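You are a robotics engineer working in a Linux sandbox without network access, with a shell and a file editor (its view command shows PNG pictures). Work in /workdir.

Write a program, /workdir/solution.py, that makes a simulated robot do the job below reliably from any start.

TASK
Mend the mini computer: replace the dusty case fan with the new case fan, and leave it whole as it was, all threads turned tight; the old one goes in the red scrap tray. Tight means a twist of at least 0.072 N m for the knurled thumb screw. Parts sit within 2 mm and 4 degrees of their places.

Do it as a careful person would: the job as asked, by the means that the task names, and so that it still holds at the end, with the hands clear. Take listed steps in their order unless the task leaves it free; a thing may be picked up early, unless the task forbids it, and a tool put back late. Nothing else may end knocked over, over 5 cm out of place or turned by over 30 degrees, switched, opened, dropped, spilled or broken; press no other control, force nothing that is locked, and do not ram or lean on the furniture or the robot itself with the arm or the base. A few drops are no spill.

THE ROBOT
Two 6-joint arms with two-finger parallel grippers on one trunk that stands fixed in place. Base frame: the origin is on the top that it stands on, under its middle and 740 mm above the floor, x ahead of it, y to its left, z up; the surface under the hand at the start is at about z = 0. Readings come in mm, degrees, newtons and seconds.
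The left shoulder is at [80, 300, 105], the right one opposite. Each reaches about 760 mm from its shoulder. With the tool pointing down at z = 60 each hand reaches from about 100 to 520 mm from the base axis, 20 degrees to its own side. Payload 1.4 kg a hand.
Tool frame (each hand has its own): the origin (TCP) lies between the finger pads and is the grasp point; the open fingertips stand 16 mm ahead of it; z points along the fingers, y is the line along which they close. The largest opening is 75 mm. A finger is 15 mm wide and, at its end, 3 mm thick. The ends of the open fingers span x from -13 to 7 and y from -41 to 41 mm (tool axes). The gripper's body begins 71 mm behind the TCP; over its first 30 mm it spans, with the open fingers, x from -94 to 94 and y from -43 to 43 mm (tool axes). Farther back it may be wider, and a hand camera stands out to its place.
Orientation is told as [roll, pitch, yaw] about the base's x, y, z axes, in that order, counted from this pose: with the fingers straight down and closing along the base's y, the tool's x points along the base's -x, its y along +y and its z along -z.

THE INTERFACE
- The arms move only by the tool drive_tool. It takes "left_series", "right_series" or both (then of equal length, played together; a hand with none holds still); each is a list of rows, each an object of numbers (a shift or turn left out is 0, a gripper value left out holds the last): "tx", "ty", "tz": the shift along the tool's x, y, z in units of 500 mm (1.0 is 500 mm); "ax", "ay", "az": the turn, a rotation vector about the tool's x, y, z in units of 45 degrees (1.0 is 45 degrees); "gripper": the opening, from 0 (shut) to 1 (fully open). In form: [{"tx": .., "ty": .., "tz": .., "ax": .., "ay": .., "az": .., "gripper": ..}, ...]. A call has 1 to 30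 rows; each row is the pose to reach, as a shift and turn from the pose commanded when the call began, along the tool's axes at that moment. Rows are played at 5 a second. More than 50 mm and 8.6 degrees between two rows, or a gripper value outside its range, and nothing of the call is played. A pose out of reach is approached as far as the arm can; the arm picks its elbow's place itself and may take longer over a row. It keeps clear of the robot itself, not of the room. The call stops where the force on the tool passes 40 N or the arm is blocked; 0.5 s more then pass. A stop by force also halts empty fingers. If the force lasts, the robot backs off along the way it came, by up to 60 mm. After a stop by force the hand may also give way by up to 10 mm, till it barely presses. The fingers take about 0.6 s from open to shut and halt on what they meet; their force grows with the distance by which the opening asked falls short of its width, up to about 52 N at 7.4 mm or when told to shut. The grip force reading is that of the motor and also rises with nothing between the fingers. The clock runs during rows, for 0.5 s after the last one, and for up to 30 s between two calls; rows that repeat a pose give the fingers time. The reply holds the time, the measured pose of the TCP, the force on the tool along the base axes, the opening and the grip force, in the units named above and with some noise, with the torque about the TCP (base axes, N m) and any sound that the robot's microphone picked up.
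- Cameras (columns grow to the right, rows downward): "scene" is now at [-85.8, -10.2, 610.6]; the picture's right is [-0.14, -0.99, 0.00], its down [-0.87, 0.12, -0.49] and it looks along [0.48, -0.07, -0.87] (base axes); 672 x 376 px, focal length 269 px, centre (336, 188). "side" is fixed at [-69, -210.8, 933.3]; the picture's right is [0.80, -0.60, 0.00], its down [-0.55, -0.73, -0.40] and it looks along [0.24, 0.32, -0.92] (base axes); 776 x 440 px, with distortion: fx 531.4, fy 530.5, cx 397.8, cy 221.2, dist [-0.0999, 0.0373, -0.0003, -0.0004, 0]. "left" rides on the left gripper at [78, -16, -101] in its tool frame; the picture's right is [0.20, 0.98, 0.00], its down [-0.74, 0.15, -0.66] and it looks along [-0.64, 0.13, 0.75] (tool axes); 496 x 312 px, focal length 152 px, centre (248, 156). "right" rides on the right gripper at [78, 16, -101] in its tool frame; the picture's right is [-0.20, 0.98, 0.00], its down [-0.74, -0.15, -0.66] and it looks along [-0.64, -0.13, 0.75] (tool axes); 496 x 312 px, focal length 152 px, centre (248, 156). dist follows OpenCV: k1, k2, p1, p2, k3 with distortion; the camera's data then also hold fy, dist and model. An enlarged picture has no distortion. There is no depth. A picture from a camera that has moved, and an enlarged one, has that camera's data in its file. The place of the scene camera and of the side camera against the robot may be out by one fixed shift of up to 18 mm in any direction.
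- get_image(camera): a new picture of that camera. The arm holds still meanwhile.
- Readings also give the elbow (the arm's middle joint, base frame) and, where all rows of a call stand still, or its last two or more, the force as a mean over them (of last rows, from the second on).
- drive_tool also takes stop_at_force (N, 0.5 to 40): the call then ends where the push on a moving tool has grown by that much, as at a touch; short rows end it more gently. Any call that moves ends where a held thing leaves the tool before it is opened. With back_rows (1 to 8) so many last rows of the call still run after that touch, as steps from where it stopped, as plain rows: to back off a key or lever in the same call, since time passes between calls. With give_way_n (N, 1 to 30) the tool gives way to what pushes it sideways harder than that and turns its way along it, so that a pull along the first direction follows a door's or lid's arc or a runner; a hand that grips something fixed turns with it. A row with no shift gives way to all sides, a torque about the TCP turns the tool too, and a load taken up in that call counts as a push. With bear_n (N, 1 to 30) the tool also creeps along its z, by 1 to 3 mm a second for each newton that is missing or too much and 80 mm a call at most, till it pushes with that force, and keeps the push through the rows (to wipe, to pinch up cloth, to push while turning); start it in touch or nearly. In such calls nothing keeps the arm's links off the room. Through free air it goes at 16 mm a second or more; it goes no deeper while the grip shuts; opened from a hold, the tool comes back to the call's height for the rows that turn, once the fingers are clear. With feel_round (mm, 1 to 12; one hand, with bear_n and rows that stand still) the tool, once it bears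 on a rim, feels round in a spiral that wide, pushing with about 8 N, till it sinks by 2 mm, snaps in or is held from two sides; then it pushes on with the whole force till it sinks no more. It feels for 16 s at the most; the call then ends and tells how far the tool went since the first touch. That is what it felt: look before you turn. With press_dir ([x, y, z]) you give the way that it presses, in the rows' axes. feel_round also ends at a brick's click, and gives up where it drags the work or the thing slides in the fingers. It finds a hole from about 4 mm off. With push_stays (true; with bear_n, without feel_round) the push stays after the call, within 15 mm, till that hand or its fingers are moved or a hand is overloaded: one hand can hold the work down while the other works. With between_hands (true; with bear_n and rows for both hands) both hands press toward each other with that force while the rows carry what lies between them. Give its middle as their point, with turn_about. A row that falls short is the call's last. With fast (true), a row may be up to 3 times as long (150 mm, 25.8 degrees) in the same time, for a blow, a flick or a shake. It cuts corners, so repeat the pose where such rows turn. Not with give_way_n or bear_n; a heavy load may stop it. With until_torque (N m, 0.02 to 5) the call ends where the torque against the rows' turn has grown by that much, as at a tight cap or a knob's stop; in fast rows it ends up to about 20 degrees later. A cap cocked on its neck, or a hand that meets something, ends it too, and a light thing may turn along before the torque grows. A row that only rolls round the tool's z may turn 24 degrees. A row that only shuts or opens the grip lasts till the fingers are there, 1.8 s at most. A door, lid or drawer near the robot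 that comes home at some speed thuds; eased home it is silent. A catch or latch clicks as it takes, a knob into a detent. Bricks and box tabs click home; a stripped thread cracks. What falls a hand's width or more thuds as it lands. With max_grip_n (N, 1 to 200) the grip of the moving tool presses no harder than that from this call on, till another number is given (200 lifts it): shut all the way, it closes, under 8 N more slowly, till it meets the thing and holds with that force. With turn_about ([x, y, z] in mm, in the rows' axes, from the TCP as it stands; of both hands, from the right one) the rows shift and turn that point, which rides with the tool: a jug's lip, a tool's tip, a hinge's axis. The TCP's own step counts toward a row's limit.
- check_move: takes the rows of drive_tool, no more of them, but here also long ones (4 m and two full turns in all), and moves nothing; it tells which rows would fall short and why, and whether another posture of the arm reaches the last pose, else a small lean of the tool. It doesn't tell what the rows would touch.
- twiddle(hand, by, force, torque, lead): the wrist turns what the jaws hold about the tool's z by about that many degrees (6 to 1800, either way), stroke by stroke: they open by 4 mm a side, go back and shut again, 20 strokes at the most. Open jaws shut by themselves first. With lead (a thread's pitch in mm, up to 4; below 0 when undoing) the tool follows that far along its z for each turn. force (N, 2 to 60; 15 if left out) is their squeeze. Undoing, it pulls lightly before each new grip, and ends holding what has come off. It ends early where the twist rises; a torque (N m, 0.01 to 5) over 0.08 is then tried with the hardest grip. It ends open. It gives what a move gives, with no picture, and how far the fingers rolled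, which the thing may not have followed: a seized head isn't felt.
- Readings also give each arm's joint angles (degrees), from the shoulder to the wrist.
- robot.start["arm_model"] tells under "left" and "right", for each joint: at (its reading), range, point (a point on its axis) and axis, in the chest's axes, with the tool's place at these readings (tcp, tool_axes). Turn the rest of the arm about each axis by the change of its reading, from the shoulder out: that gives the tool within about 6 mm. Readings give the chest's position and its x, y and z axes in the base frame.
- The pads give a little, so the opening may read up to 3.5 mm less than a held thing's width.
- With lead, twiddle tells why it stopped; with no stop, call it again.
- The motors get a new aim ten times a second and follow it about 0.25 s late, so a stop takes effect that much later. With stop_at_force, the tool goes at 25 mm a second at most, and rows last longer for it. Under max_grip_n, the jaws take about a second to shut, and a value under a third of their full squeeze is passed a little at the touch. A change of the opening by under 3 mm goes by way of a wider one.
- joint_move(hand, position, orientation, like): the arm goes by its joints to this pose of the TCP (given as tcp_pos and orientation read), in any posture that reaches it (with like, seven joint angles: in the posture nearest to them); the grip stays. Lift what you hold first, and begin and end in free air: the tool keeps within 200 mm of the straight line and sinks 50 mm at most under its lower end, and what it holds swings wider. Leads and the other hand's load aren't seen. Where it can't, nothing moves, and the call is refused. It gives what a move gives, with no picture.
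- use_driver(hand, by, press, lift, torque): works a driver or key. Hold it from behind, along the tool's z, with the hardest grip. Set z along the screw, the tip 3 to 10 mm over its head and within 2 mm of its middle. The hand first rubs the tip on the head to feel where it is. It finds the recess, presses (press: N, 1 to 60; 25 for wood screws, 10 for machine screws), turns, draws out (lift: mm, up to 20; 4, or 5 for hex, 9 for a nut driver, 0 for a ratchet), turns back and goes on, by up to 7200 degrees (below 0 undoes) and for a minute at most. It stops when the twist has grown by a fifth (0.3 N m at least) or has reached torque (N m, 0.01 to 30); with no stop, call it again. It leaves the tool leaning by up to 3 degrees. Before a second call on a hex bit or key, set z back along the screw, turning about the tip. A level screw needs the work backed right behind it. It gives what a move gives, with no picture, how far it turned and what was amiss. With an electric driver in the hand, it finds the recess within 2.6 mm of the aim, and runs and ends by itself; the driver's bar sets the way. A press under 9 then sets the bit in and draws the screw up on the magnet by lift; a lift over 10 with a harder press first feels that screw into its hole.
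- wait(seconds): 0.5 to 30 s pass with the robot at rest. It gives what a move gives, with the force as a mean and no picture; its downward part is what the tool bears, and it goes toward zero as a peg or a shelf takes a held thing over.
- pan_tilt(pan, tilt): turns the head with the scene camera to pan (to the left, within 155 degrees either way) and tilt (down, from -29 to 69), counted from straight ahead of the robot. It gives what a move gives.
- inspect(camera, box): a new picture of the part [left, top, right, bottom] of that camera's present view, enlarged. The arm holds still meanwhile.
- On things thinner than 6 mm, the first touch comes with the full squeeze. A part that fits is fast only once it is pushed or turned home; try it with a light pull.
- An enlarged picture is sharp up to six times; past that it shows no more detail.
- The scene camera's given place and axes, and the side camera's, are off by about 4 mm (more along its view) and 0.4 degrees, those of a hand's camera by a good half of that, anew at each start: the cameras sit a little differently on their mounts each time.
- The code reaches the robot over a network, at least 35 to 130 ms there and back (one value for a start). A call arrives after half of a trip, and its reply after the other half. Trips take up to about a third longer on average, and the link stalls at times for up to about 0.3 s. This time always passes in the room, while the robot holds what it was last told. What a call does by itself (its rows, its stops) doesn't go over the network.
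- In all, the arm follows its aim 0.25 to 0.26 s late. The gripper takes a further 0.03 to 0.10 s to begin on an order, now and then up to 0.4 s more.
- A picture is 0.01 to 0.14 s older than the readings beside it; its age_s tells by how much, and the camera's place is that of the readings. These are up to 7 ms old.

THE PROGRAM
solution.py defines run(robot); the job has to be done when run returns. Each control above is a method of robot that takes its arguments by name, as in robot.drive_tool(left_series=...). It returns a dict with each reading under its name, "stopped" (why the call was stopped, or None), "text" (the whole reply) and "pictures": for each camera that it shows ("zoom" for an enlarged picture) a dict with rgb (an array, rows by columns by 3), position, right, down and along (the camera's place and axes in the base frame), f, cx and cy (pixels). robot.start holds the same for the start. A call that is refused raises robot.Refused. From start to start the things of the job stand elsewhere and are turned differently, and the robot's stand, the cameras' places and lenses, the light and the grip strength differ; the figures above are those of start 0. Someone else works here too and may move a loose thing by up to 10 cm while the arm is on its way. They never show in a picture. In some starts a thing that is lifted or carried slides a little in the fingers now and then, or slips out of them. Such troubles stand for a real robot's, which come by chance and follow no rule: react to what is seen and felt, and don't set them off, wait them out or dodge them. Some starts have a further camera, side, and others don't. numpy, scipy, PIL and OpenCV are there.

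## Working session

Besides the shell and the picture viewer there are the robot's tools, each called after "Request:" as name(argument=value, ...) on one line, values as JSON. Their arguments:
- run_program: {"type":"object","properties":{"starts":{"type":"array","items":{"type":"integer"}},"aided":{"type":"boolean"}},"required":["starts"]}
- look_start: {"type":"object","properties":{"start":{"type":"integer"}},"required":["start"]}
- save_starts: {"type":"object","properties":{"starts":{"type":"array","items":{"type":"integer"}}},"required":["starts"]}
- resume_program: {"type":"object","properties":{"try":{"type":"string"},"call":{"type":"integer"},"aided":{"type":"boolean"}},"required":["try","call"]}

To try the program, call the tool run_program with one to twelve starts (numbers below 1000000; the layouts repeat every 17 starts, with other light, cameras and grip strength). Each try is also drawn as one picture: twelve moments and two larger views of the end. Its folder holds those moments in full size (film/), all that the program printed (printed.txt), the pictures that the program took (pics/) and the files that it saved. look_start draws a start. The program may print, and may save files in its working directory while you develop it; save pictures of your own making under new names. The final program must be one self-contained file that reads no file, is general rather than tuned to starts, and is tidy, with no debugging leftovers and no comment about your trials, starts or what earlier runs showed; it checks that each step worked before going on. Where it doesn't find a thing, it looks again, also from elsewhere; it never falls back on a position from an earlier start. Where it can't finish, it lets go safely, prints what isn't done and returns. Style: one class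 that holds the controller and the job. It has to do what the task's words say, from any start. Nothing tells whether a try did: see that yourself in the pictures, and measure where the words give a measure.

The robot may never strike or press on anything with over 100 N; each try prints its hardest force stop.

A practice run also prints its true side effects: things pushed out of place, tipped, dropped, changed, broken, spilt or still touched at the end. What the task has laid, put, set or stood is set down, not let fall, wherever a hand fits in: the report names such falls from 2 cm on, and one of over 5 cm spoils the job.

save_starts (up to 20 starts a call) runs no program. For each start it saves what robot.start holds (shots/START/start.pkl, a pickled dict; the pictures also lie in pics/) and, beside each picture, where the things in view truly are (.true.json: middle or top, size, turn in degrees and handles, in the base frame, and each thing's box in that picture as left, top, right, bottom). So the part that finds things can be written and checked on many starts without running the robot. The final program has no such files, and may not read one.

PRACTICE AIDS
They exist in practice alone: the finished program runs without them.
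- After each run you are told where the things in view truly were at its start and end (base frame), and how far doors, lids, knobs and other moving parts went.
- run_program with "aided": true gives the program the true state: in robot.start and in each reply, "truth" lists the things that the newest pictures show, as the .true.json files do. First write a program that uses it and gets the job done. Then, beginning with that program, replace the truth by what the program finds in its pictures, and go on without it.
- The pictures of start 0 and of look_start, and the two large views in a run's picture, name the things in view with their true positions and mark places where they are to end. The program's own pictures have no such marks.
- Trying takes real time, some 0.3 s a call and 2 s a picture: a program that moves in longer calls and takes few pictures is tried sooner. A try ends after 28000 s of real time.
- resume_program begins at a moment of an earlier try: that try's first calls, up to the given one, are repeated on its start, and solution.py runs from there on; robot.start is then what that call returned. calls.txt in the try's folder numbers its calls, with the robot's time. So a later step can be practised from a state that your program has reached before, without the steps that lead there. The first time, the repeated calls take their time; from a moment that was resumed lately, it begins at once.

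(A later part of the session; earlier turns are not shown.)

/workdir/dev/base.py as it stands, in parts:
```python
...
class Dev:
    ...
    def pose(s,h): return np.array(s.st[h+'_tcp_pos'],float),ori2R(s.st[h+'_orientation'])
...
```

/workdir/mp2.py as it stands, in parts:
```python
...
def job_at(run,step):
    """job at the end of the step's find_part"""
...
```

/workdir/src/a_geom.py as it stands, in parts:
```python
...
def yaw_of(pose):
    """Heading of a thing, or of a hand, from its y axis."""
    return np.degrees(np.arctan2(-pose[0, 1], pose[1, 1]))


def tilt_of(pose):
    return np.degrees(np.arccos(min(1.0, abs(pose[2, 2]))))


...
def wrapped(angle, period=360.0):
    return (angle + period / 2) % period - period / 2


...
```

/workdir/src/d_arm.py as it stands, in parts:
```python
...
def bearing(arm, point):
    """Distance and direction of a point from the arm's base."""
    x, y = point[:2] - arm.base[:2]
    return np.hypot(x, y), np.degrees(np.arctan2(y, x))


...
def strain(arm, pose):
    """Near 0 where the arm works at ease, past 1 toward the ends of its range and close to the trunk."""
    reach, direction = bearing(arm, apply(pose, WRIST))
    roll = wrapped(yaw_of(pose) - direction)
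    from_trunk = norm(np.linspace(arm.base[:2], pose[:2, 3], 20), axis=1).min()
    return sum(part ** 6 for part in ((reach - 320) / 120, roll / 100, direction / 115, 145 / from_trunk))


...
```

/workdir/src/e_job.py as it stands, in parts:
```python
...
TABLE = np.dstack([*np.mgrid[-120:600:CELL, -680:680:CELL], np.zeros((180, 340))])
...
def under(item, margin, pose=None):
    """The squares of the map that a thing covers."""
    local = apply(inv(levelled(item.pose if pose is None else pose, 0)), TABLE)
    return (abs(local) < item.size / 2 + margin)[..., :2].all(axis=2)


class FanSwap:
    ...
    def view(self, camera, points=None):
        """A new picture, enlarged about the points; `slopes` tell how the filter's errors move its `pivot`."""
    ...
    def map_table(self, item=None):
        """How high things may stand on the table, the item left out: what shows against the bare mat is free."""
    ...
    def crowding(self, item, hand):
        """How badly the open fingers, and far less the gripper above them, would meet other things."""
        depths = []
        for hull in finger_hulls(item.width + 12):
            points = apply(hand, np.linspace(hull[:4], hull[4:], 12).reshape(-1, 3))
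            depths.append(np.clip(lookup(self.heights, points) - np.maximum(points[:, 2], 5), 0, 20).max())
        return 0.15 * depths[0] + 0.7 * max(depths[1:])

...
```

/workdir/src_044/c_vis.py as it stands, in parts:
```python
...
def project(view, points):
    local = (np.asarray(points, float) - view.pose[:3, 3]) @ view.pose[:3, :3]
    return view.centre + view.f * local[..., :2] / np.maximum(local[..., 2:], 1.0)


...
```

Request:
run_program(starts=[66,75,65,58,59,55], aided=true)

```text
start 66: the program ran to its end; ended at 767 s after 608 calls; force stops 0; side effects: none; picture: runs/046_start66/film.png
truly, at the start (base frame, mm): new case fan middle [166.0, 122.0, 5.0], turned -142.0 degrees; mini computer lid middle [215.0, -20.0, 63.0], turned -90.0 degrees; knurled thumb screw middle [156.0, -79.0, 63.0], turned -90.0 degrees; scrap top [165.0, -176.0, 4.0], turned 91.0 degrees; green cross screwdriver middle [331.0, 335.0, 70.0], turned -90.0 degrees; screwdriver foot middle [330.0, 335.0, 20.0], turned -90.0 degrees; netbook blower middle [238.0, 330.0, 4.0], turned -90.0 degrees; red scrap tray middle [165.0, -176.0, 15.0], turned 91.0 degrees; flat netbook battery middle [240.0, 442.0, 17.0], turned 0.0 degrees; leaflet middle [427.0, -64.0, 133.0], turned -88.0 degrees; screw rail middle [150.0, 315.0, 9.0], turned -90.0 degrees; mini computer middle [215.0, -20.0, 29.0], turned -90.0 degrees; leaflet middle [489.0, 650.0, 133.0], turned -90.0 degrees; blue netbook middle [235.0, 650.0, 13.0], turned -90.0 degrees; nickel contact plate middle [117.0, -640.0, 15.0], turned -90.0 degrees; black pack lid middle [295.0, -710.0, 14.0], turned -90.0 degrees
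truly, at the end (base frame, mm): new case fan middle [193.0, -8.0, 25.0], turned 90.0 degrees; orange air duct middle [264.0, 237.0, 5.0], turned -89.0 degrees; blue drive bridge middle [283.0, -243.0, 7.0], turned -89.0 degrees; mini computer lid middle [271.0, -402.0, 11.0], turned -89.0 degrees; knurled thumb screw middle [213.0, -461.0, 13.0], turned 82.0 degrees; dusty case fan middle [164.0, -176.0, 9.0], turned -90.0 degrees; scrap top [165.0, -176.0, 4.0], turned 90.0 degrees; mini computer middle [215.0, -20.0, 29.0], turned -90.0 degrees; red scrap tray middle [165.0, -176.0, 15.0], turned 90.0 degrees; leaflet middle [427.0, -64.0, 133.0], turned -88.0 degrees; blue netbook middle [235.0, 650.0, 13.0], turned -90.0 degrees; flat netbook battery middle [240.0, 442.0, 17.0], turned 0.0 degrees; screw rail middle [150.0, 315.0, 9.0], turned -90.0 degrees; netbook blower middle [238.0, 330.0, 4.0], turned -90.0 degrees; green cross screwdriver middle [331.0, 335.0, 70.0], turned -90.0 degrees; screwdriver foot middle [330.0, 335.0, 20.0], turned -90.0 degrees
Done.

start 75: the program ran to its end; ended at 1235 s after 2843 calls; force stops 0; side effects: none; picture: runs/046_start75/film.png
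truly, at the start (base frame, mm): new case fan middle [24.0, 137.0, 5.0], turned 52.0 degrees; mini computer lid middle [265.0, 130.0, 63.0], turned -90.0 degrees; knurled thumb screw middle [206.0, 71.0, 63.0], turned -90.0 degrees; scrap top [240.0, -70.0, 4.0], turned -90.0 degrees; green cross screwdriver middle [381.0, 485.0, 70.0], turned -90.0 degrees; leaflet middle [471.0, -30.0, 133.0], turned -85.0 degrees; screwdriver foot middle [380.0, 485.0, 20.0], turned -90.0 degrees; mini computer middle [265.0, 130.0, 29.0], turned -90.0 degrees; netbook blower middle [288.0, 480.0, 4.0], turned -90.0 degrees; red scrap tray middle [240.0, -70.0, 15.0], turned -90.0 degrees; screw rail middle [200.0, 465.0, 9.0], turned -90.0 degrees; flat netbook battery middle [290.0, 592.0, 17.0], turned 0.0 degrees; battery rest middle [290.0, 585.0, 6.0], turned 0.0 degrees; black pack lid middle [345.0, -560.0, 14.0], turned -90.0 degrees; nickel contact plate middle [167.0, -490.0, 15.0], turned -90.0 degrees; green guard board middle [222.0, -550.0, 15.0], turned -90.0 degrees
truly, at the end (base frame, mm): new case fan middle [70.0, 81.0, 5.0], turned 89.0 degrees; orange air duct middle [133.0, 38.0, 5.0], turned 178.0 degrees; blue drive bridge middle [452.0, 344.0, 7.0], turned 88.0 degrees; mini computer lid middle [325.0, 334.0, 11.0], turned -92.0 degrees; knurled thumb screw middle [265.0, 280.0, 13.0], turned 87.0 degrees; dusty case fan middle [240.0, -71.0, 9.0], turned -90.0 degrees; scrap top [240.0, -70.0, 4.0], turned -90.0 degrees; nickel contact plate middle [167.0, -570.0, 15.0], turned -90.0 degrees; nickel contact plate middle [167.0, -530.0, 15.0], turned -90.0 degrees; slotted parts block middle [182.0, -550.0, 7.0], turned -90.0 degrees; nickel contact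 plate middle [167.0, -490.0, 15.0], turned -90.0 degrees; screw rail middle [200.0, 465.0, 9.0], turned -90.0 degrees; flat netbook battery middle [290.0, 592.0, 17.0], turned 0.0 degrees; green guard board middle [222.0, -550.0, 15.0], turned -90.0 degrees; battery rest middle [290.0, 585.0, 6.0], turned 0.0 degrees; netbook blower middle [288.0, 480.0, 4.0], turned -90.0 degrees
Trouble: the new fan is not where it was.
Trouble: no hand can take the new fan to its place.
Trouble: no hand can take the new fan to its place.
Trouble: no hand can take the new fan to its place.
Trouble: no hand can take the new fan to its place.
Trouble: no hand can take the new fan to its place.
Trouble: no hand can take the new fan to its place.
Trouble: no hand can take the new fan to its place.
Not done: fit the new fan.

start 65: the program ran to its end; ended at 993 s after 1057 calls; force stops 0; side effects: none; picture: runs/046_start65/film.png
truly, at the start (base frame, mm): new case fan middle [143.0, 201.0, 5.0], turned 112.0 degrees; mini computer lid middle [215.0, -20.0, 63.0], turned -90.0 degrees; knurled thumb screw middle [156.0, -79.0, 63.0], turned -90.0 degrees; scrap top [190.0, -220.0, 4.0], turned -90.0 degrees; green cross screwdriver middle [331.0, 335.0, 70.0], turned -90.0 degrees; screwdriver foot middle [330.0, 335.0, 20.0], turned -90.0 degrees; red scrap tray middle [190.0, -220.0, 15.0], turned -90.0 degrees; netbook blower middle [238.0, 330.0, 4.0], turned -90.0 degrees; flat netbook battery middle [240.0, 442.0, 17.0], turned 0.0 degrees; leaflet middle [410.0, -73.0, 133.0], turned -89.0 degrees; screw rail middle [150.0, 315.0, 9.0], turned -90.0 degrees; mini computer middle [215.0, -20.0, 29.0], turned -90.0 degrees; leaflet middle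 [489.0, 650.0, 133.0], turned -90.0 degrees; blue netbook middle [235.0, 650.0, 13.0], turned -90.0 degrees; nickel contact plate middle [117.0, -640.0, 15.0], turned -90.0 degrees; black pack lid middle [295.0, -710.0, 14.0], turned -90.0 degrees
truly, at the end (base frame, mm): new case fan middle [193.0, -8.0, 25.0], turned -180.0 degrees; orange air duct middle [347.0, 251.0, 5.0], turned -92.0 degrees; blue drive bridge middle [257.0, 141.0, 7.0], turned -92.0 degrees; mini computer lid middle [264.0, -418.0, 11.0], turned -92.0 degrees; knurled thumb screw middle [201.0, -476.0, 13.0], turned 89.0 degrees; dusty case fan middle [190.0, -219.0, 9.0], turned -90.0 degrees; scrap top [190.0, -220.0, 4.0], turned -90.0 degrees; mini computer middle [215.0, -20.0, 29.0], turned -90.0 degrees; nickel contact plate middle [117.0, -640.0, 15.0], turned -90.0 degrees; nickel contact plate middle [117.0, -680.0, 15.0], turned -90.0 degrees; nickel contact plate middle [117.0, -720.0, 15.0], turned -90.0 degrees; leaflet middle [410.0, -73.0, 133.0], turned -89.0 degrees; slotted parts block middle [132.0, -700.0, 7.0], turned -90.0 degrees; red scrap tray middle [190.0, -220.0, 15.0], turned -90.0 degrees; green guard board middle [172.0, -700.0, 15.0], turned -90.0 degrees; black pack lid middle [295.0, -710.0, 14.0], turned -90.0 degrees
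Trouble: the fingers did not get the new fan.
Done.

start 58: the program ran to its end; ended at 1285 s after 2130 calls; force stops 5, the hardest at 65 N; side effects: none; picture: runs/046_start58/film.png
truly, at the start (base frame, mm): new case fan middle [24.0, 137.0, 5.0], turned 52.0 degrees; mini computer lid middle [265.0, 130.0, 63.0], turned -90.0 degrees; knurled thumb screw middle [206.0, 71.0, 63.0], turned -90.0 degrees; scrap top [240.0, -70.0, 4.0], turned -90.0 degrees; green cross screwdriver middle [381.0, 485.0, 70.0], turned -90.0 degrees; leaflet middle [471.0, -30.0, 133.0], turned -85.0 degrees; screwdriver foot middle [380.0, 485.0, 20.0], turned -90.0 degrees; mini computer middle [265.0, 130.0, 29.0], turned -90.0 degrees; netbook blower middle [288.0, 480.0, 4.0], turned -90.0 degrees; red scrap tray middle [240.0, -70.0, 15.0], turned -90.0 degrees; screw rail middle [200.0, 465.0, 9.0], turned -90.0 degrees; flat netbook battery middle [290.0, 592.0, 17.0], turned 0.0 degrees; battery rest middle [290.0, 585.0, 6.0], turned 0.0 degrees; black pack lid middle [345.0, -560.0, 14.0], turned -90.0 degrees; nickel contact plate middle [167.0, -490.0, 15.0], turned -90.0 degrees; green guard board middle [222.0, -550.0, 15.0], turned -90.0 degrees
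truly, at the end (base frame, mm): new case fan middle [139.0, 165.0, 5.0], turned 88.0 degrees; orange air duct middle [134.0, 38.0, 5.0], turned 178.0 degrees; blue drive bridge middle [469.0, 361.0, 7.0], turned 88.0 degrees; mini computer lid middle [325.0, 335.0, 11.0], turned -92.0 degrees; knurled thumb screw middle [266.0, 276.0, 13.0], turned 81.0 degrees; dusty case fan middle [240.0, -71.0, 9.0], turned -90.0 degrees; scrap top [240.0, -70.0, 4.0], turned -90.0 degrees; nickel contact plate middle [167.0, -570.0, 15.0], turned -90.0 degrees; nickel contact plate middle [167.0, -530.0, 15.0], turned -90.0 degrees; slotted parts block middle [182.0, -550.0, 7.0], turned -90.0 degrees; nickel contact plate middle [167.0, -490.0, 15.0], turned -90.0 degrees; screw rail middle [200.0, 465.0, 9.0], turned -90.0 degrees; green guard board middle [222.0, -550.0, 15.0], turned -90.0 degrees; flat netbook battery middle [290.0, 592.0, 17.0], turned 0.0 degrees; battery rest middle [290.0, 585.0, 6.0], turned 0.0 degrees; netbook blower middle [288.0, 480.0, 4.0], turned -90.0 degrees
Trouble: the new fan is not where it was.
Trouble: the left arm fell short.
Trouble: the left arm's way is barred: stopped in row 3 (left hand): the force on the tool passed its limit at 53 N (the readings are from after the stop); the commanded pose is now the measured one.
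Trouble: the fingers did not get the new fan.
Trouble: the left arm's way is barred: stopped in row 3 (left hand): the force on the tool passed its limit at 48 N (the readings are from after the stop); the commanded pose is now the measured one.
Trouble: the left arm's way is barred: stopped in row 8 (left hand): the force on the tool passed its limit at 40 N (the readings are from after the stop); the commanded pose is now the measured one.
Trouble: the fingers did not get the new fan.
Trouble: the left arm's way is barred: stopped in row 7 (left hand): the force on the tool passed its limit at 65 N (the readings are from after the stop); the commanded pose is now the measured one.
Not done: fit the new fan.

start 59: the program ran to its end; ended at 789 s after 590 calls; force stops 0; side effects: none; picture: runs/046_start59/film.png
truly, at the start (base frame, mm): new case fan middle [111.0, 14.0, 5.0], turned 134.0 degrees; mini computer lid middle [265.0, 80.0, 63.0], turned -90.0 degrees; knurled thumb screw middle [206.0, 21.0, 63.0], turned -90.0 degrees; scrap top [240.0, -120.0, 4.0], turned -90.0 degrees; green cross screwdriver middle [381.0, 435.0, 70.0], turned -90.0 degrees; silver cross screw middle [200.0, 373.0, 18.0], turned -90.0 degrees; netbook blower middle [288.0, 430.0, 4.0], turned -90.0 degrees; silver cross screw middle [200.0, 401.0, 18.0], turned -90.0 degrees; screwdriver foot middle [380.0, 435.0, 20.0], turned -90.0 degrees; screw rail middle [200.0, 415.0, 9.0], turned -90.0 degrees; silver cross screw middle [200.0, 429.0, 18.0], turned -90.0 degrees; silver cross screw middle [200.0, 457.0, 18.0], turned -90.0 degrees; mini computer middle [265.0, 80.0, 29.0], turned -90.0 degrees; flat netbook battery middle [290.0,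 542.0, 17.0], turned 0.0 degrees; red scrap tray middle [240.0, -120.0, 15.0], turned -90.0 degrees; battery rest middle [290.0, 535.0, 6.0], turned 0.0 degrees
truly, at the end (base frame, mm): new case fan middle [243.0, 92.0, 25.0], turned -180.0 degrees; orange air duct middle [278.0, 291.0, 5.0], turned -91.0 degrees; blue drive bridge middle [259.0, 210.0, 7.0], turned -1.0 degrees; mini computer lid middle [268.0, -299.0, 11.0], turned -91.0 degrees; knurled thumb screw middle [208.0, -356.0, 13.0], turned 79.0 degrees; dusty case fan middle [242.0, -119.0, 9.0], turned -90.0 degrees; scrap top [240.0, -120.0, 4.0], turned -90.0 degrees; mini computer middle [265.0, 80.0, 29.0], turned -90.0 degrees; nickel contact plate middle [167.0, -620.0, 15.0], turned -90.0 degrees; nickel contact plate middle [167.0, -580.0, 15.0], turned -90.0 degrees; slotted parts block middle [182.0, -600.0, 7.0], turned -90.0 degrees; nickel contact plate middle [167.0, -540.0, 15.0], turned -90.0 degrees; red scrap tray middle [240.0, -120.0, 15.0], turned -90.0 degrees; leaflet middle [481.0, 34.0, 133.0], turned -88.0 degrees; green guard board middle [222.0, -600.0, 15.0], turned -90.0 degrees; silver cross screw middle [200.0, 373.0, 18.0], turned -90.0 degrees
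Done.

start 55: the program ran to its end; ended at 810 s after 584 calls; force stops 0; side effects: none; picture: runs/046_start55/film.png
truly, at the start (base frame, mm): new case fan middle [72.0, 106.0, 5.0], turned -40.0 degrees; mini computer lid middle [265.0, 30.0, 63.0], turned -90.0 degrees; knurled thumb screw middle [206.0, -29.0, 63.0], turned -90.0 degrees; scrap top [240.0, -170.0, 4.0], turned -90.0 degrees; green cross screwdriver middle [381.0, 385.0, 70.0], turned -90.0 degrees; screwdriver foot middle [380.0, 385.0, 20.0], turned -90.0 degrees; netbook blower middle [288.0, 380.0, 4.0], turned -90.0 degrees; red scrap tray middle [240.0, -170.0, 15.0], turned -90.0 degrees; screw rail middle [200.0, 365.0, 9.0], turned -90.0 degrees; flat netbook battery middle [290.0, 492.0, 17.0], turned 0.0 degrees; battery rest middle [290.0, 485.0, 6.0], turned 0.0 degrees; leaflet middle [465.0, -29.0, 133.0], turned -91.0 degrees; mini computer middle [265.0, 30.0, 29.0], turned -90.0 degrees; nickel contact plate middle [167.0, -590.0, 15.0], turned -90.0 degrees; nickel contact plate middle [167.0, -630.0, 15.0], turned -90.0 degrees; green guard board middle [222.0, -650.0, 15.0], turned -90.0 degrees
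truly, at the end (base frame, mm): new case fan middle [243.0, 42.0, 25.0], turned 0.0 degrees; orange air duct middle [278.0, -298.0, 5.0], turned -90.0 degrees; blue drive bridge middle [132.0, -109.0, 7.0], turned -90.0 degrees; mini computer lid middle [266.0, 213.0, 11.0], turned -90.0 degrees; knurled thumb screw middle [209.0, 153.0, 13.0], turned 90.0 degrees; dusty case fan middle [239.0, -171.0, 9.0], turned -90.0 degrees; scrap top [240.0, -170.0, 4.0], turned -90.0 degrees; mini computer middle [265.0, 30.0, 29.0], turned -90.0 degrees; nickel contact plate middle [167.0, -630.0, 15.0], turned -90.0 degrees; nickel contact plate middle [167.0, -670.0, 15.0], turned -90.0 degrees; nickel contact plate middle [167.0, -590.0, 15.0], turned -90.0 degrees; leaflet middle [465.0, -29.0, 133.0], turned -91.0 degrees; red scrap tray middle [240.0, -170.0, 15.0], turned -90.0 degrees; slotted parts block middle [182.0, -650.0, 7.0], turned -90.0 degrees; green guard board middle [222.0, -650.0, 15.0], turned -90.0 degrees; screw rail middle [200.0, 365.0, 9.0], turned -90.0 degrees
Done.
```

```bash
cd /workdir; for s in 75 58 65; do echo "=== $s"; W=260 ./L 046_start$s/ | awk '/STEP 3/{f=1} f' | grep -E "STEP|plan ->|RAISED|HOLDS|PICK" | head -44; done; for s in 66 59 55; do W=260 ./L 046_start$s/ | awk '/STEP 6/{f=1} f' | grep -E "plan ->|RAISED|HOLDS"; done
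```

```text
=== 75
 219 482 STEP 3 take out the drive bridge
 248 493 HOLDS l y-90 t0:0.0; l y-90 t20:6.7; l y-90 t20:6.8; r y90 t20:10.0;
 276 493 plan -> [left,(0.0,0.0,22.5 y-90.0 t0.0),(424.0,360.0,0.0 y180.0 t0.0)] from (238.0,138.1,41.1 y3.2 t0.9) strain 0.0 0.2
 276 493 PICK left drive bridge (0.0,0.0,22.5 y-90.0 t0.0) 
 304 555 STEP 4 take out the air duct
 334 568 HOLDS l y-0 t0:0.0; l y-0 t20:6.8; r y180 t0:6.8; l y-0 t20:10.1; r y180 t20:11.0;
 352 568 plan -> [left,(0.0,0.0,19.5 y-0.0 t0.0),(120.0,40.0,0.0 y-90.0 t0.0)] from (256.9,150.7,29.6 y2.6 t0.2) strain 0.0 2.4
 352 568 PICK left air duct (0.0,0.0,19.5 y-0.0 t0.0) 
 377 621 STEP 5 put the dusty fan in the scrap tray
 414 636 HOLDS l y-0 t0:0.1; l y-90 t0:1.6; r y180 t0:5.8; l y-0 t20:7.1; l y-0 t20:7.8; l y-90 t20:10.0;
 420 636 plan -> [left,(0.0,0.0,19.5 y-0.0 t0.0),(227.2,-61.7,4.0 y2.2 t0.0)] from (226.2,149.4,20.4 y2.8 t0.2) strain 0.1 0.6
 420 636 PICK left dusty fan (0.0,0.0,19.5 y-0.0 t0.0) 
 452 694 STEP 6 fit the new fan
 513 711 HOLDS l y-0 t20:18.5; l y180 t20:25.7; l y-0 t35:25.4; l y180 t0:25.2;
 519 711 plan -> [left,(-4.4,0.0,18.7 y-0.0 t20.0),(225.8,148.8,20.6 y2.8 t0.2)] from (7.8,135.3,-0.6 y-35.9 t0.5) strain 5.8 0.4
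 661 711 plan -> [left,(0.0,0.0,19.5 y180.0 t0.0),(24.0,136.0,0.0 y-0.0 t0.0)] from (7.8,135.3,-0.6 y-35.9 t0.5) strain 8.2 4.7
 661 711 PICK left new fan (0.0,0.0,19.5 y180.0 t0.0) 
 736 814 HOLDS l y180 t20:16.6; l y-0 t20:26.3; l y180 t0:28.0;
 770 814 plan -> [left,(-4.4,0.0,18.7 y-0.0 t20.0),(225.8,148.9,20.6 y2.8 t0.2)] from (22.8,140.9,0.3 y-0.3 t0.2) strain 7.7 0.4
 821 814 plan -> None
2372 814 plan -> [left,(-4.4,0.0,18.7 y180.0 t20.0),(24.0,136.0,0.0 y-0.0 t0.0)] from (22.8,140.9,0.3 y-0.3 t0.2) strain 4.0 4.0
2372 814 PICK left new fan (-4.4,0.0,18.7 y180.0 t20.0) 
2436 1120 HOLDS l y180 t0:10.8; l y180 t20:19.6; l y-0 t20:19.8;
2457 1120 plan -> [left,(0.0,0.0,19.5 y180.0 t0.0),(225.8,148.9,20.5 y92.8 t0.2)] from (26.0,136.8,0.2 y-0.7 t0.3) strain 4.8 0.1
2457 1120 PICK left new fan (0.0,0.0,19.5 y180.0 t0.0) 
2464 1147 RAISED pick RuntimeError('the new fan is not where it was')
2525 1164 HOLDS
2525 1164 plan -> None
2525 1164 plan -> None
2525 1164 plan -> None
2525 1164 RAISED build_in RuntimeError('no hand can take the new fan to its place')
2578 1164 HOLDS
2578 1164 plan -> None
2578 1164 plan -> None
2578 1164 plan -> None
2578 1164 RAISED build_in RuntimeError('no hand can take the new fan to its place')
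2631 1164 HOLDS
2631 1164 plan -> None
2631 1164 plan -> None
2631 1164 plan -> None
2631 1164 RAISED build_in RuntimeError('no hand can take the new fan to its place')
2684 1164 HOLDS
2684 1164 plan -> None
2684 1164 plan -> None
=== 58
 232 497 STEP 3 take out the drive bridge
 261 509 HOLDS l y-90 t0:0.0; l y-90 t20:6.7; l y-90 t20:6.8; r y90 t20:9.9;
 311 509 plan -> [left,(0.0,0.0,22.5 y-90.0 t0.0),(440.0,376.0,0.0 y180.0 t0.0)] from (236.9,137.2,41.9 y2.8 t0.6) strain 0.0 0.2
 311 509 PICK left drive bridge (0.0,0.0,22.5 y-90.0 t0.0) 
 339 569 STEP 4 take out the air duct
 369 581 HOLDS l y-0 t0:0.0; r y180 t0:6.6; l y-0 t20:6.8; l y-0 t20:9.8; r y180 t20:10.9;
 387 581 plan -> [left,(0.0,0.0,19.5 y-0.0 t0.0),(120.0,40.0,0.0 y-90.0 t0.0)] from (256.0,149.8,30.1 y2.4 t0.1) strain 0.0 2.4
 387 581 PICK left air duct (0.0,0.0,19.5 y-0.0 t0.0) 
 414 631 STEP 5 put the dusty fan in the scrap tray
 451 645 HOLDS l y-0 t0:0.1; l y-90 t0:1.8; r y180 t0:5.9; l y-0 t20:6.7; l y-0 t20:7.1; l y-90 t20:10.2;
 457 645 plan -> [left,(0.0,0.0,19.5 y-0.0 t0.0),(227.0,-62.1,4.0 y1.9 t0.0)] from (225.7,148.2,20.0 y2.0 t0.2) strain 0.1 0.6
 457 645 PICK left dusty fan (0.0,0.0,19.5 y-0.0 t0.0) 
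 491 701 STEP 6 fit the new fan
 550 717 HOLDS l y-0 t20:18.4; l y180 t20:25.6; l y-0 t35:25.3; l y180 t0:25.1;
 556 717 plan -> [left,(-4.4,0.0,18.7 y-0.0 t20.0),(225.4,148.5,20.4 y2.4 t0.2)] from (7.4,135.8,-1.1 y-36.0 t1.0) strain 5.7 0.4
 706 717 plan -> [left,(0.0,0.0,19.5 y180.0 t0.0),(24.0,136.0,0.0 y-0.0 t0.0)] from (7.4,135.8,-1.1 y-36.0 t1.0) strain 8.1 4.7
 706 717 PICK left new fan (0.0,0.0,19.5 y180.0 t0.0) 
 772 806 HOLDS l y180 t0:10.8; l y180 t20:16.6; l y-0 t20:20.1;
 790 806 plan -> [left,(0.0,0.0,19.5 y180.0 t0.0),(225.4,148.5,20.3 y92.4 t0.2)] from (22.5,138.6,0.1 y0.0 t0.2) strain 4.8 0.1
 790 806 PICK left new fan (0.0,0.0,19.5 y180.0 t0.0) 
 797 828 RAISED pick RuntimeError('the new fan is not where it was')
 865 846 HOLDS l y-0 t20:25.1; l y-90 t35:21.1;
 877 846 plan -> [left,(0.0,7.5,17.1 y-90.0 t35.0),(225.4,148.5,20.3 y92.4 t0.2)] from (-28.6,121.7,-0.8 y-5.5 t0.4) strain 9.4 1.4
1030 846 plan -> [left,(0.0,7.5,17.1 y-90.0 t35.0),(-8.0,136.0,0.0 y-0.0 t0.0)] from (-28.6,121.7,-0.8 y-5.5 t0.4) strain 9.4 15.5
1030 846 PICK left new fan (0.0,7.5,17.1 y-90.0 t35.0) 
1061 934 RAISED survey RuntimeError('the left arm fell short')
1119 936 HOLDS l y-0 t0:19.2; l y-90 t20:16.0; l y180 t20:18.4; l y-0 t20:25.8;
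1131 936 plan -> [left,(0.0,4.4,18.7 y-90.0 t20.0),(225.5,148.5,20.3 y92.4 t0.2)] from (-5.8,139.6,-0.4 y-2.1 t0.3) strain 6.3 0.4
1260 936 plan -> [left,(0.0,0.0,19.5 y-0.0 t0.0),(120.0,168.0,0.0 y-0.0 t0.0)] from (-5.8,139.6,-0.4 y-2.1 t0.3) strain 7.2 4.3
1260 936 PICK left new fan (0.0,0.0,19.5 y-0.0 t0.0) 
1354 1012 HOLDS l y-0 t0:24.0; l y-90 t20:24.4; l y-0 t20:21.7; l y-0 t35:26.0;
1360 1012 plan -> [left,(4.4,0.0,18.7 y-0.0 t20.0),(225.5,148.6,20.3 y2.4 t0.1)] from (121.9,168.0,-1.1 y0.3 t0.2) strain 1.0 0.0
1360 1012 plan -> None
1415 1012 plan -> [left,(4.4,0.0,18.7 y-0.0 t20.0),(-8.0,504.0,0.0 y90.0 t0.0)] from (121.9,168.0,-1.1 y0.3 t0.2) strain 1.0 0.5
1415 1012 PICK left new fan (4.4,0.0,18.7 y-0.0 t20.0) 
1423 1044 RAISED glide RuntimeError("the left arm's way is barred: stopped in row 3 (left hand): the force on the tool passed its limit at 53 N (the readings are from after the stop); the commanded pose is now the measured one")
1498 1059 HOLDS l y-0 t0:24.0; l y-90 t20:30.5; l y-0 t20:24.7; l y-0 t35:26.0;
1504 1059 plan -> [left,(0.0,0.0,19.5 y-0.0 t0.0),(225.2,148.1,20.2 y2.5 t0.1)] from (122.0,168.1,-1.5 y0.4 t0.4) strain 4.0 0.1
1504 1059 PICK left new fan (0.0,0.0,19.5 y-0.0 t0.0) 
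1512 1084 RAISED pick RuntimeError('the fingers did not get the new fan')
1585 1099 HOLDS l y-90 t20:24.4; l y-0 t0:27.0; l y-0 t20:24.7; l y-0 t35:26.0;
1603 1099 plan -> [left,(4.4,0.0,18.7 y-0.0 t20.0),(225.2,148.1,20.2 y2.5 t0.1)] from (121.9,168.0,-1.1 y0.3 t0.1) strain 1.0 0.0
1603 1099 plan -> None
1711 1099 plan -> [left,(-0.0,-4.4,18.7 y-90.0 t20.0),(-8.0,520.0,0.0 y180.0 t0.0)] from (121.9,168.0,-1.1 y0.3 t0.1) strain 0.4 0.5
=== 65
 250 522 STEP 3 take out the drive bridge
 280 533 HOLDS r y90 t0:0.2; l y-90 t0:0.3; r y90 t20:6.9; l y-90 t20:6.9; r y90 t35:11.9; l y-90 t35:11.9;
 286 533 plan -> [left,(0.0,0.0,22.5 y-90.0 t0.0),(248.0,152.0,0.0 y-0.0 t0.0)] from (206.7,-12.9,42.4 y2.3 t0.5) strain 0.3 0.0
 286 533 PICK left drive bridge (0.0,0.0,22.5 y-90.0 t0.0) 
 316 588 STEP 4 take out the air duct
 373 602 HOLDS r y-0 t0:0.2; l y-0 t0:0.2; l y180 t0:2.0; r y180 t0:11.5; r y-0 t20:6.9; l y-0 t20:6.9; l y180 t20:8.0; r y180 t20:8.4; l y-0 t20:10.4; r y-0 t20:10.4; r y-0 t35:12.0; l y-0 t35:12.0;
 508 602 plan -> [left,(0.0,0.0,19.5 y-0.0 t0.0),(328.0,264.0,0.0 y-0.0 t0.0)] from (226.9,-0.3,29.3 y2.3 t0.2) strain 0.2 0.0
 508 602 PICK left air duct (0.0,0.0,19.5 y-0.0 t0.0) 
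 539 685 STEP 5 put the dusty fan in the scrap tray
 606 698 HOLDS r y-0 t0:0.3; l y-0 t0:0.4; l y180 t0:1.7; r y180 t0:2.1; r y90 t0:3.0; l y-90 t0:3.0; r y-0 t20:7.1; l y-0 t20:7.1; r y-0 t20:9.0; l y-0 t20:9.0; r y90 t20:11.0; l y-90 t20:11.0;
 612 698 plan -> [right,(0.0,0.0,19.5 y-0.0 t0.0),(199.8,-211.6,4.0 y1.9 t0.0)] from (196.9,-1.1,18.6 y2.4 t0.1) strain 0.3 0.8
 612 698 PICK right dusty fan (0.0,0.0,19.5 y-0.0 t0.0) 
 642 759 STEP 6 fit the new fan
 727 772 HOLDS r y90 t35:31.0; l y-0 t20:30.1; l y-90 t35:31.8; l y-0 t35:30.0;
 739 772 plan -> [left,(4.4,0.0,18.7 y-0.0 t20.0),(196.0,-1.3,20.1 y2.2 t0.2)] from (140.1,206.6,-1.2 y23.7 t0.2) strain 3.4 0.3
 776 772 plan -> [right,(-0.0,-7.5,17.1 y90.0 t35.0),(184.0,120.0,0.0 y-0.0 t0.0)] from (140.1,206.6,-1.2 y23.7 t0.2) strain 10.4 1.2
 776 772 PICK right new fan (-0.0,-7.5,17.1 y90.0 t35.0) 
 790 823 RAISED pick RuntimeError('the fingers did not get the new fan')
 876 842 HOLDS r y90 t35:34.0; l y-0 t20:30.1; l y-90 t35:31.8; l y-0 t35:30.0;
 888 842 plan -> [left,(4.4,0.0,18.7 y-0.0 t20.0),(196.0,-1.3,20.1 y2.2 t0.1)] from (140.0,206.4,-0.8 y23.7 t0.3) strain 3.4 0.3
 919 842 plan -> [left,(7.5,0.0,17.1 y-0.0 t35.0),(104.0,136.0,0.0 y-0.0 t0.0)] from (140.0,206.4,-0.8 y23.7 t0.3) strain 1.3 0.5
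 919 842 PICK left new fan (7.5,0.0,17.1 y-0.0 t35.0) 
1001 926 HOLDS l y-90 t0:3.8; l y-0 t0:4.8; l y180 t0:8.2; l y-0 t20:8.3;
1013 926 plan -> [left,(0.0,0.0,19.5 y-90.0 t0.0),(196.0,-1.3,20.1 y92.2 t0.1)] from (112.6,133.1,-1.0 y0.7 t0.4) strain 0.8 0.4
1013 926 PICK left new fan (0.0,0.0,19.5 y-90.0 t0.0) 
 557 705 HOLDS r y90 t0:4.2; l y180 t20:7.7; l y-0 t20:8.1; r y90 t20:8.6; r y-0 t20:8.8; l y180 t35:13.1; l y-90 t0:14.1; l y180 t0:14.6; l y-0 t0:14.9;
 569 705 plan -> [right,(0.0,0.0,19.5 y90.0 t0.0),(195.4,-13.1,20.2 y-91.0 t0.2)] from (172.6,117.5,-3.8 y37.0 t0.5) strain 4.2 0.3
 536 723 HOLDS l y-90 t0:13.7; r y-0 t0:15.2; l y180 t35:19.2; r y90 t35:20.7; r y-0 t20:21.8;
 548 723 plan -> [left,(0.0,0.0,19.5 y-90.0 t0.0),(235.3,94.4,21.0 y91.0 t0.3)] from (105.8,15.2,-0.3 y44.6 t1.2) strain 6.3 0.1
 530 741 HOLDS l y-0 t0:2.1; l y-90 t20:10.1; l y-0 t20:10.4;
 536 741 plan -> [left,(0.0,0.0,19.5 y-0.0 t0.0),(244.8,44.4,20.9 y0.5 t0.2)] from (75.3,108.2,-2.7 y-39.1 t0.6) strain 2.1 0.1
```

View /workdir/runs/046_start58/film.png

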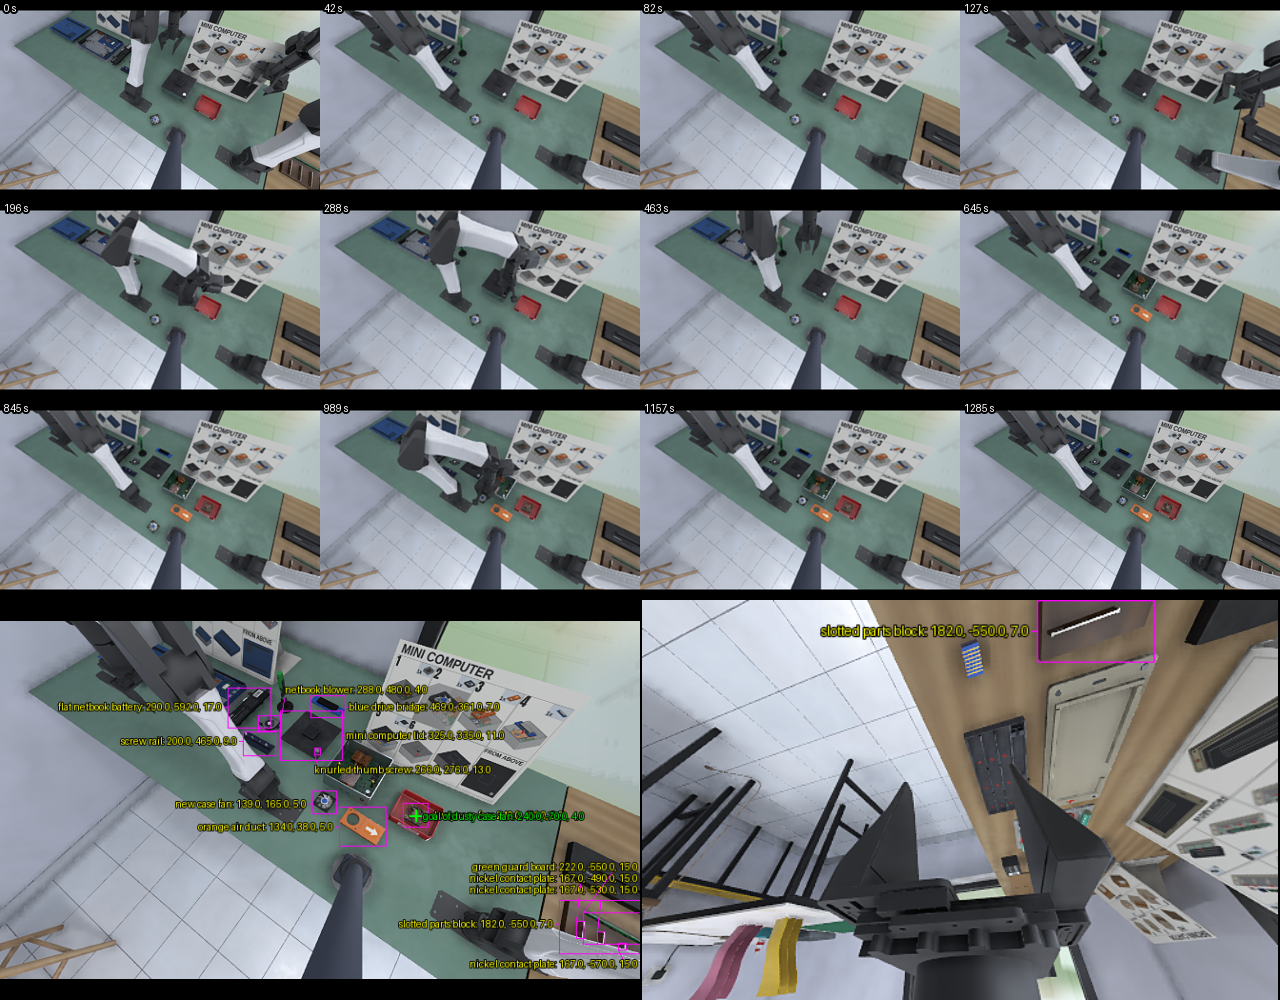

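```bash
cd /workdir && V=1 W=150 ./L 046_start75/ 2464 2525 | grep -E "check|TRUTH|new fan" | sed -E 's/^ *[0-9]+ [0-9]+ //' | cut -c1-110 | awk 'NR%3==0' | head -22; V=1 W=150 ./L 046_start65/ 642 727 | grep -E "check" | sed -E 's/^ *[0-9]+ [0-9]+ //' | cut -c1-100 | head -12; cat > t29.py <<'E'
from mp2 import *
ims=[]
for a in sys.argv[1:]:
    j,item=job_at(a+'/',6); j.map_table(item); H=j.heights
    im=cv2.applyColorMap(np.clip(H*1.8,0,255).astype(np.uint8),cv2.COLORMAP_JET); im[H==0]=255; im[under(item,0)]=(0,0,0)
    im=cv2.resize(im[5:125,140:275][::-1,::-1],None,fx=4,fy=4,interpolation=cv2.INTER_NEAREST)
    v=j.view(); px=project(v,cv2.resize(TABLE[5:125,140:275],None,fx=4,fy=4))[::-1,::-1].astype(np.float32); ims+=[im,cv2.remap(np.ascontiguousarray(v.rgb[...,::-1]),np.ascontiguousarray(px),None,cv2.INTER_LINEAR)]
    print(a,item.pose[:3,3],yaw_of(item.pose))
    for arm in j.arms.values():
        print(*[f'{arm.side[0]} y{yaw_of(g):.0f} t{tilt_of(g):.0f} roll{wrapped(yaw_of(item.pose@g)-bearing(arm,item.pose[:3,3])[1]):.0f} s{strain(arm,item.pose@g):.1f} c{j.crowding(item,item.pose@g):.1f};' for g in item.grips if strain(arm,item.pose@g)<20])
cv2.imwrite('pics/m.png',np.vstack([np.hstack(ims[k:k+2]) for k in range(0,len(ims),2)]))
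E
python t29.py 046_start58 046_start65
```

```text
TRUTH new[70,81,5]y89; duct[133,38,5]y178; lid[325,334,11]y-92; screw[265,280,13]y87t21; compu[265,130,29]y-90
fit 2473 scene new fan r24 share 0.16 hits 30/272 (56.4,114.0,-2.1 y0.8 t0.6) d [27.8 -17.9 -4.3 1.4 0.3 1.2] 
fit 2475 scene new fan r110 share 0.77 hits 138/272 (54.0,79.7,7.8 y1.2 t2.7) d [25.5 -52.1 -18.2 0.1 2.7 1.2]
fit 2475 scene new fan r110 share 0.69 hits 124/272 (52.0,77.4,16.7 y0.4 t7.2) d [23.4 -54.5 -18.3 20.8 0.6 0.
fit 2476 scene new fan r20 share 0.90 hits 162/272 (55.9,80.8,1.1 y1.1 t1.0) d [0.2 -0. -0.3 -0.2 -0.7 0.] 0.7
. check (row 20: the arm would meet the robot's body; short by 20.0 mm and 1.0 degrees; no clear p 22
. check (row 21: the arm would meet the robot's body; short by 40.0 mm and 0.0 degrees; another po 22
. check (row 21: the arm would meet the robot's body; short by 44.0 mm and 0.0 degrees; another po 22
. check (row 21: the arm would meet the robot's body; short by 83.0 mm and 0.0 degrees; no clear p 22
. check (row 20: the arm would meet the robot's body; short by 6.0 mm and 1.0 degrees; no clear po 22
. check (row 20: the arm would meet the robot's body; short by 72.0 mm and 7.0 degrees; no clear p 22
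. check (row 21: the arm would meet the robot's body; short by 24.0 mm and 0.0 degrees; no clear p 22
. check (row 21: the arm would meet the robot's body; short by 47.0 mm and 0.0 degrees; another po 22
. check (row 20: the arm would meet the robot's body; short by 33.0 mm and 11.0 degrees; no clear 22
. check (row 21: the arm would meet the robot's body; short by 64.0 mm and 0.0 degrees; no clear p 22
. check (row 21: the arm would meet the robot's body; short by 46.0 mm and 0.0 degrees; another po 22
. check (row 19: the arm would meet the robot's body; short by 24.0 mm and 9.0 degrees; no clear p 22
. check (row 18: the arm would meet the robot's body; short by 12.0 mm and 4.0 degrees; no clear p 22
. check (row 20: the arm would meet the robot's body; short by 32.0 mm and 11.0 degrees; no clear 22
. check (row 20: the arm would meet the robot's body; short by 49.0 mm and 5.0 degrees; no clear p 22
BUILD_IN new fan 
. check (row 17: the arm would meet the robot's body; short by 72.0 mm and 0.0 degrees; no clear p 1
. check (row 17: the arm would meet the robot's body; short by 65.0 mm and 0.0 degrees; no clear p 1
. check (row 17: the arm would meet the robot's body; short by 58.0 mm and 0.0 degrees; no clear p 1
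. check (row 17: the arm would meet the robot's body; short by 72.0 mm and 0.0 degrees; no clear p 1
. check (row 18: the arm would meet the robot's body; short by 18.0 mm and 5.0 degrees; no clear p 1
. check (row 18: the arm would meet the robot's body; short by 4.0 mm and 1.0 degrees; no clear po 1
. check (row 21: joint 6 at its end (1 is at the shoulder); short by 30.0 mm and 1.0 degrees; no c 2
. check (row 21: joint 6 at its end (1 is at the shoulder); short by 13.0 mm and 0.0 degrees; no c 2
. check (row 22: joint 6 at its end (1 is at the shoulder); short by 56.0 mm and 2.0 degrees; no c 2
. check (row 26: the arm would meet the robot's body; short by 13.0 mm and 0.0 degrees; no clear p 2
. check (row 27: the arm would meet the robot's body; short by 13.0 mm and 2.0 degrees; no clear p 2
. check (row 17: the arm would meet the robot's body; short by 30.0 mm and 0.0 degrees; no clear p 1
046_start58 [ 20.75 148.94  -0.78] -38.324791062148975
l y-0 t0 roll66 s3.5 c1.4; l y180 t0 roll-114 s12.3 c17.0; l y-90 t0 roll-24 s2.6 c0.0; l y-0 t20 roll66 s8.1 c17.0; l y180 t20 roll-114 s9.1 c17.0; l y-90 t20 roll-24 s8.9 c3.0; l y-0 t20 roll66 s1.5 c14.0; l y180 t20 roll-114 s13.2 c17.0; l y-90 t20 roll-24 s1.9 c17.0; l y-0 t35 roll66 s11.8 c17.0; l y180 t35 roll-114 s7.8 c14.0; l y-0 t35 roll66 s1.2 c16.3; l y180 t35 roll-114 s12.6 c17.0; l y-90 t35 roll-24 s2.0 c17.0;

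046_start65 [137.79 202.77  -0.74] 22.147311919904592
l y-0 t0 roll73 s10.0 c0.0; l y-90 t0 roll-17 s4.3 c0.0; l y-0 t20 roll73 s19.9 c3.0; l y180 t20 roll-107 s18.9 c3.0; l y-0 t20 roll73 s3.2 c14.0; l y180 t20 roll-107 s15.5 c17.0; l y-90 t20 roll-17 s0.6 c16.5; l y180 t35 roll-107 s13.2 c0.6; l y-0 t35 roll73 s1.3 c17.0; l y180 t35 roll-107 s10.1 c17.0; l y-90 t35 roll-17 s0.1 c17.0;
r y180 t0 roll121 s17.0 c17.0; r y90 t20 roll31 s18.8 c12.6; r y180 t20 roll121 s13.5 c17.0; r y-90 t20 roll-149 s15.6 c16.5; r y-0 t35 roll-59 s15.9 c17.0; r y90 t35 roll31 s9.9 c0.0; r y180 t35 roll121 s12.8 c17.0; r y-90 t35 roll-149 s14.0 c17.0;
```

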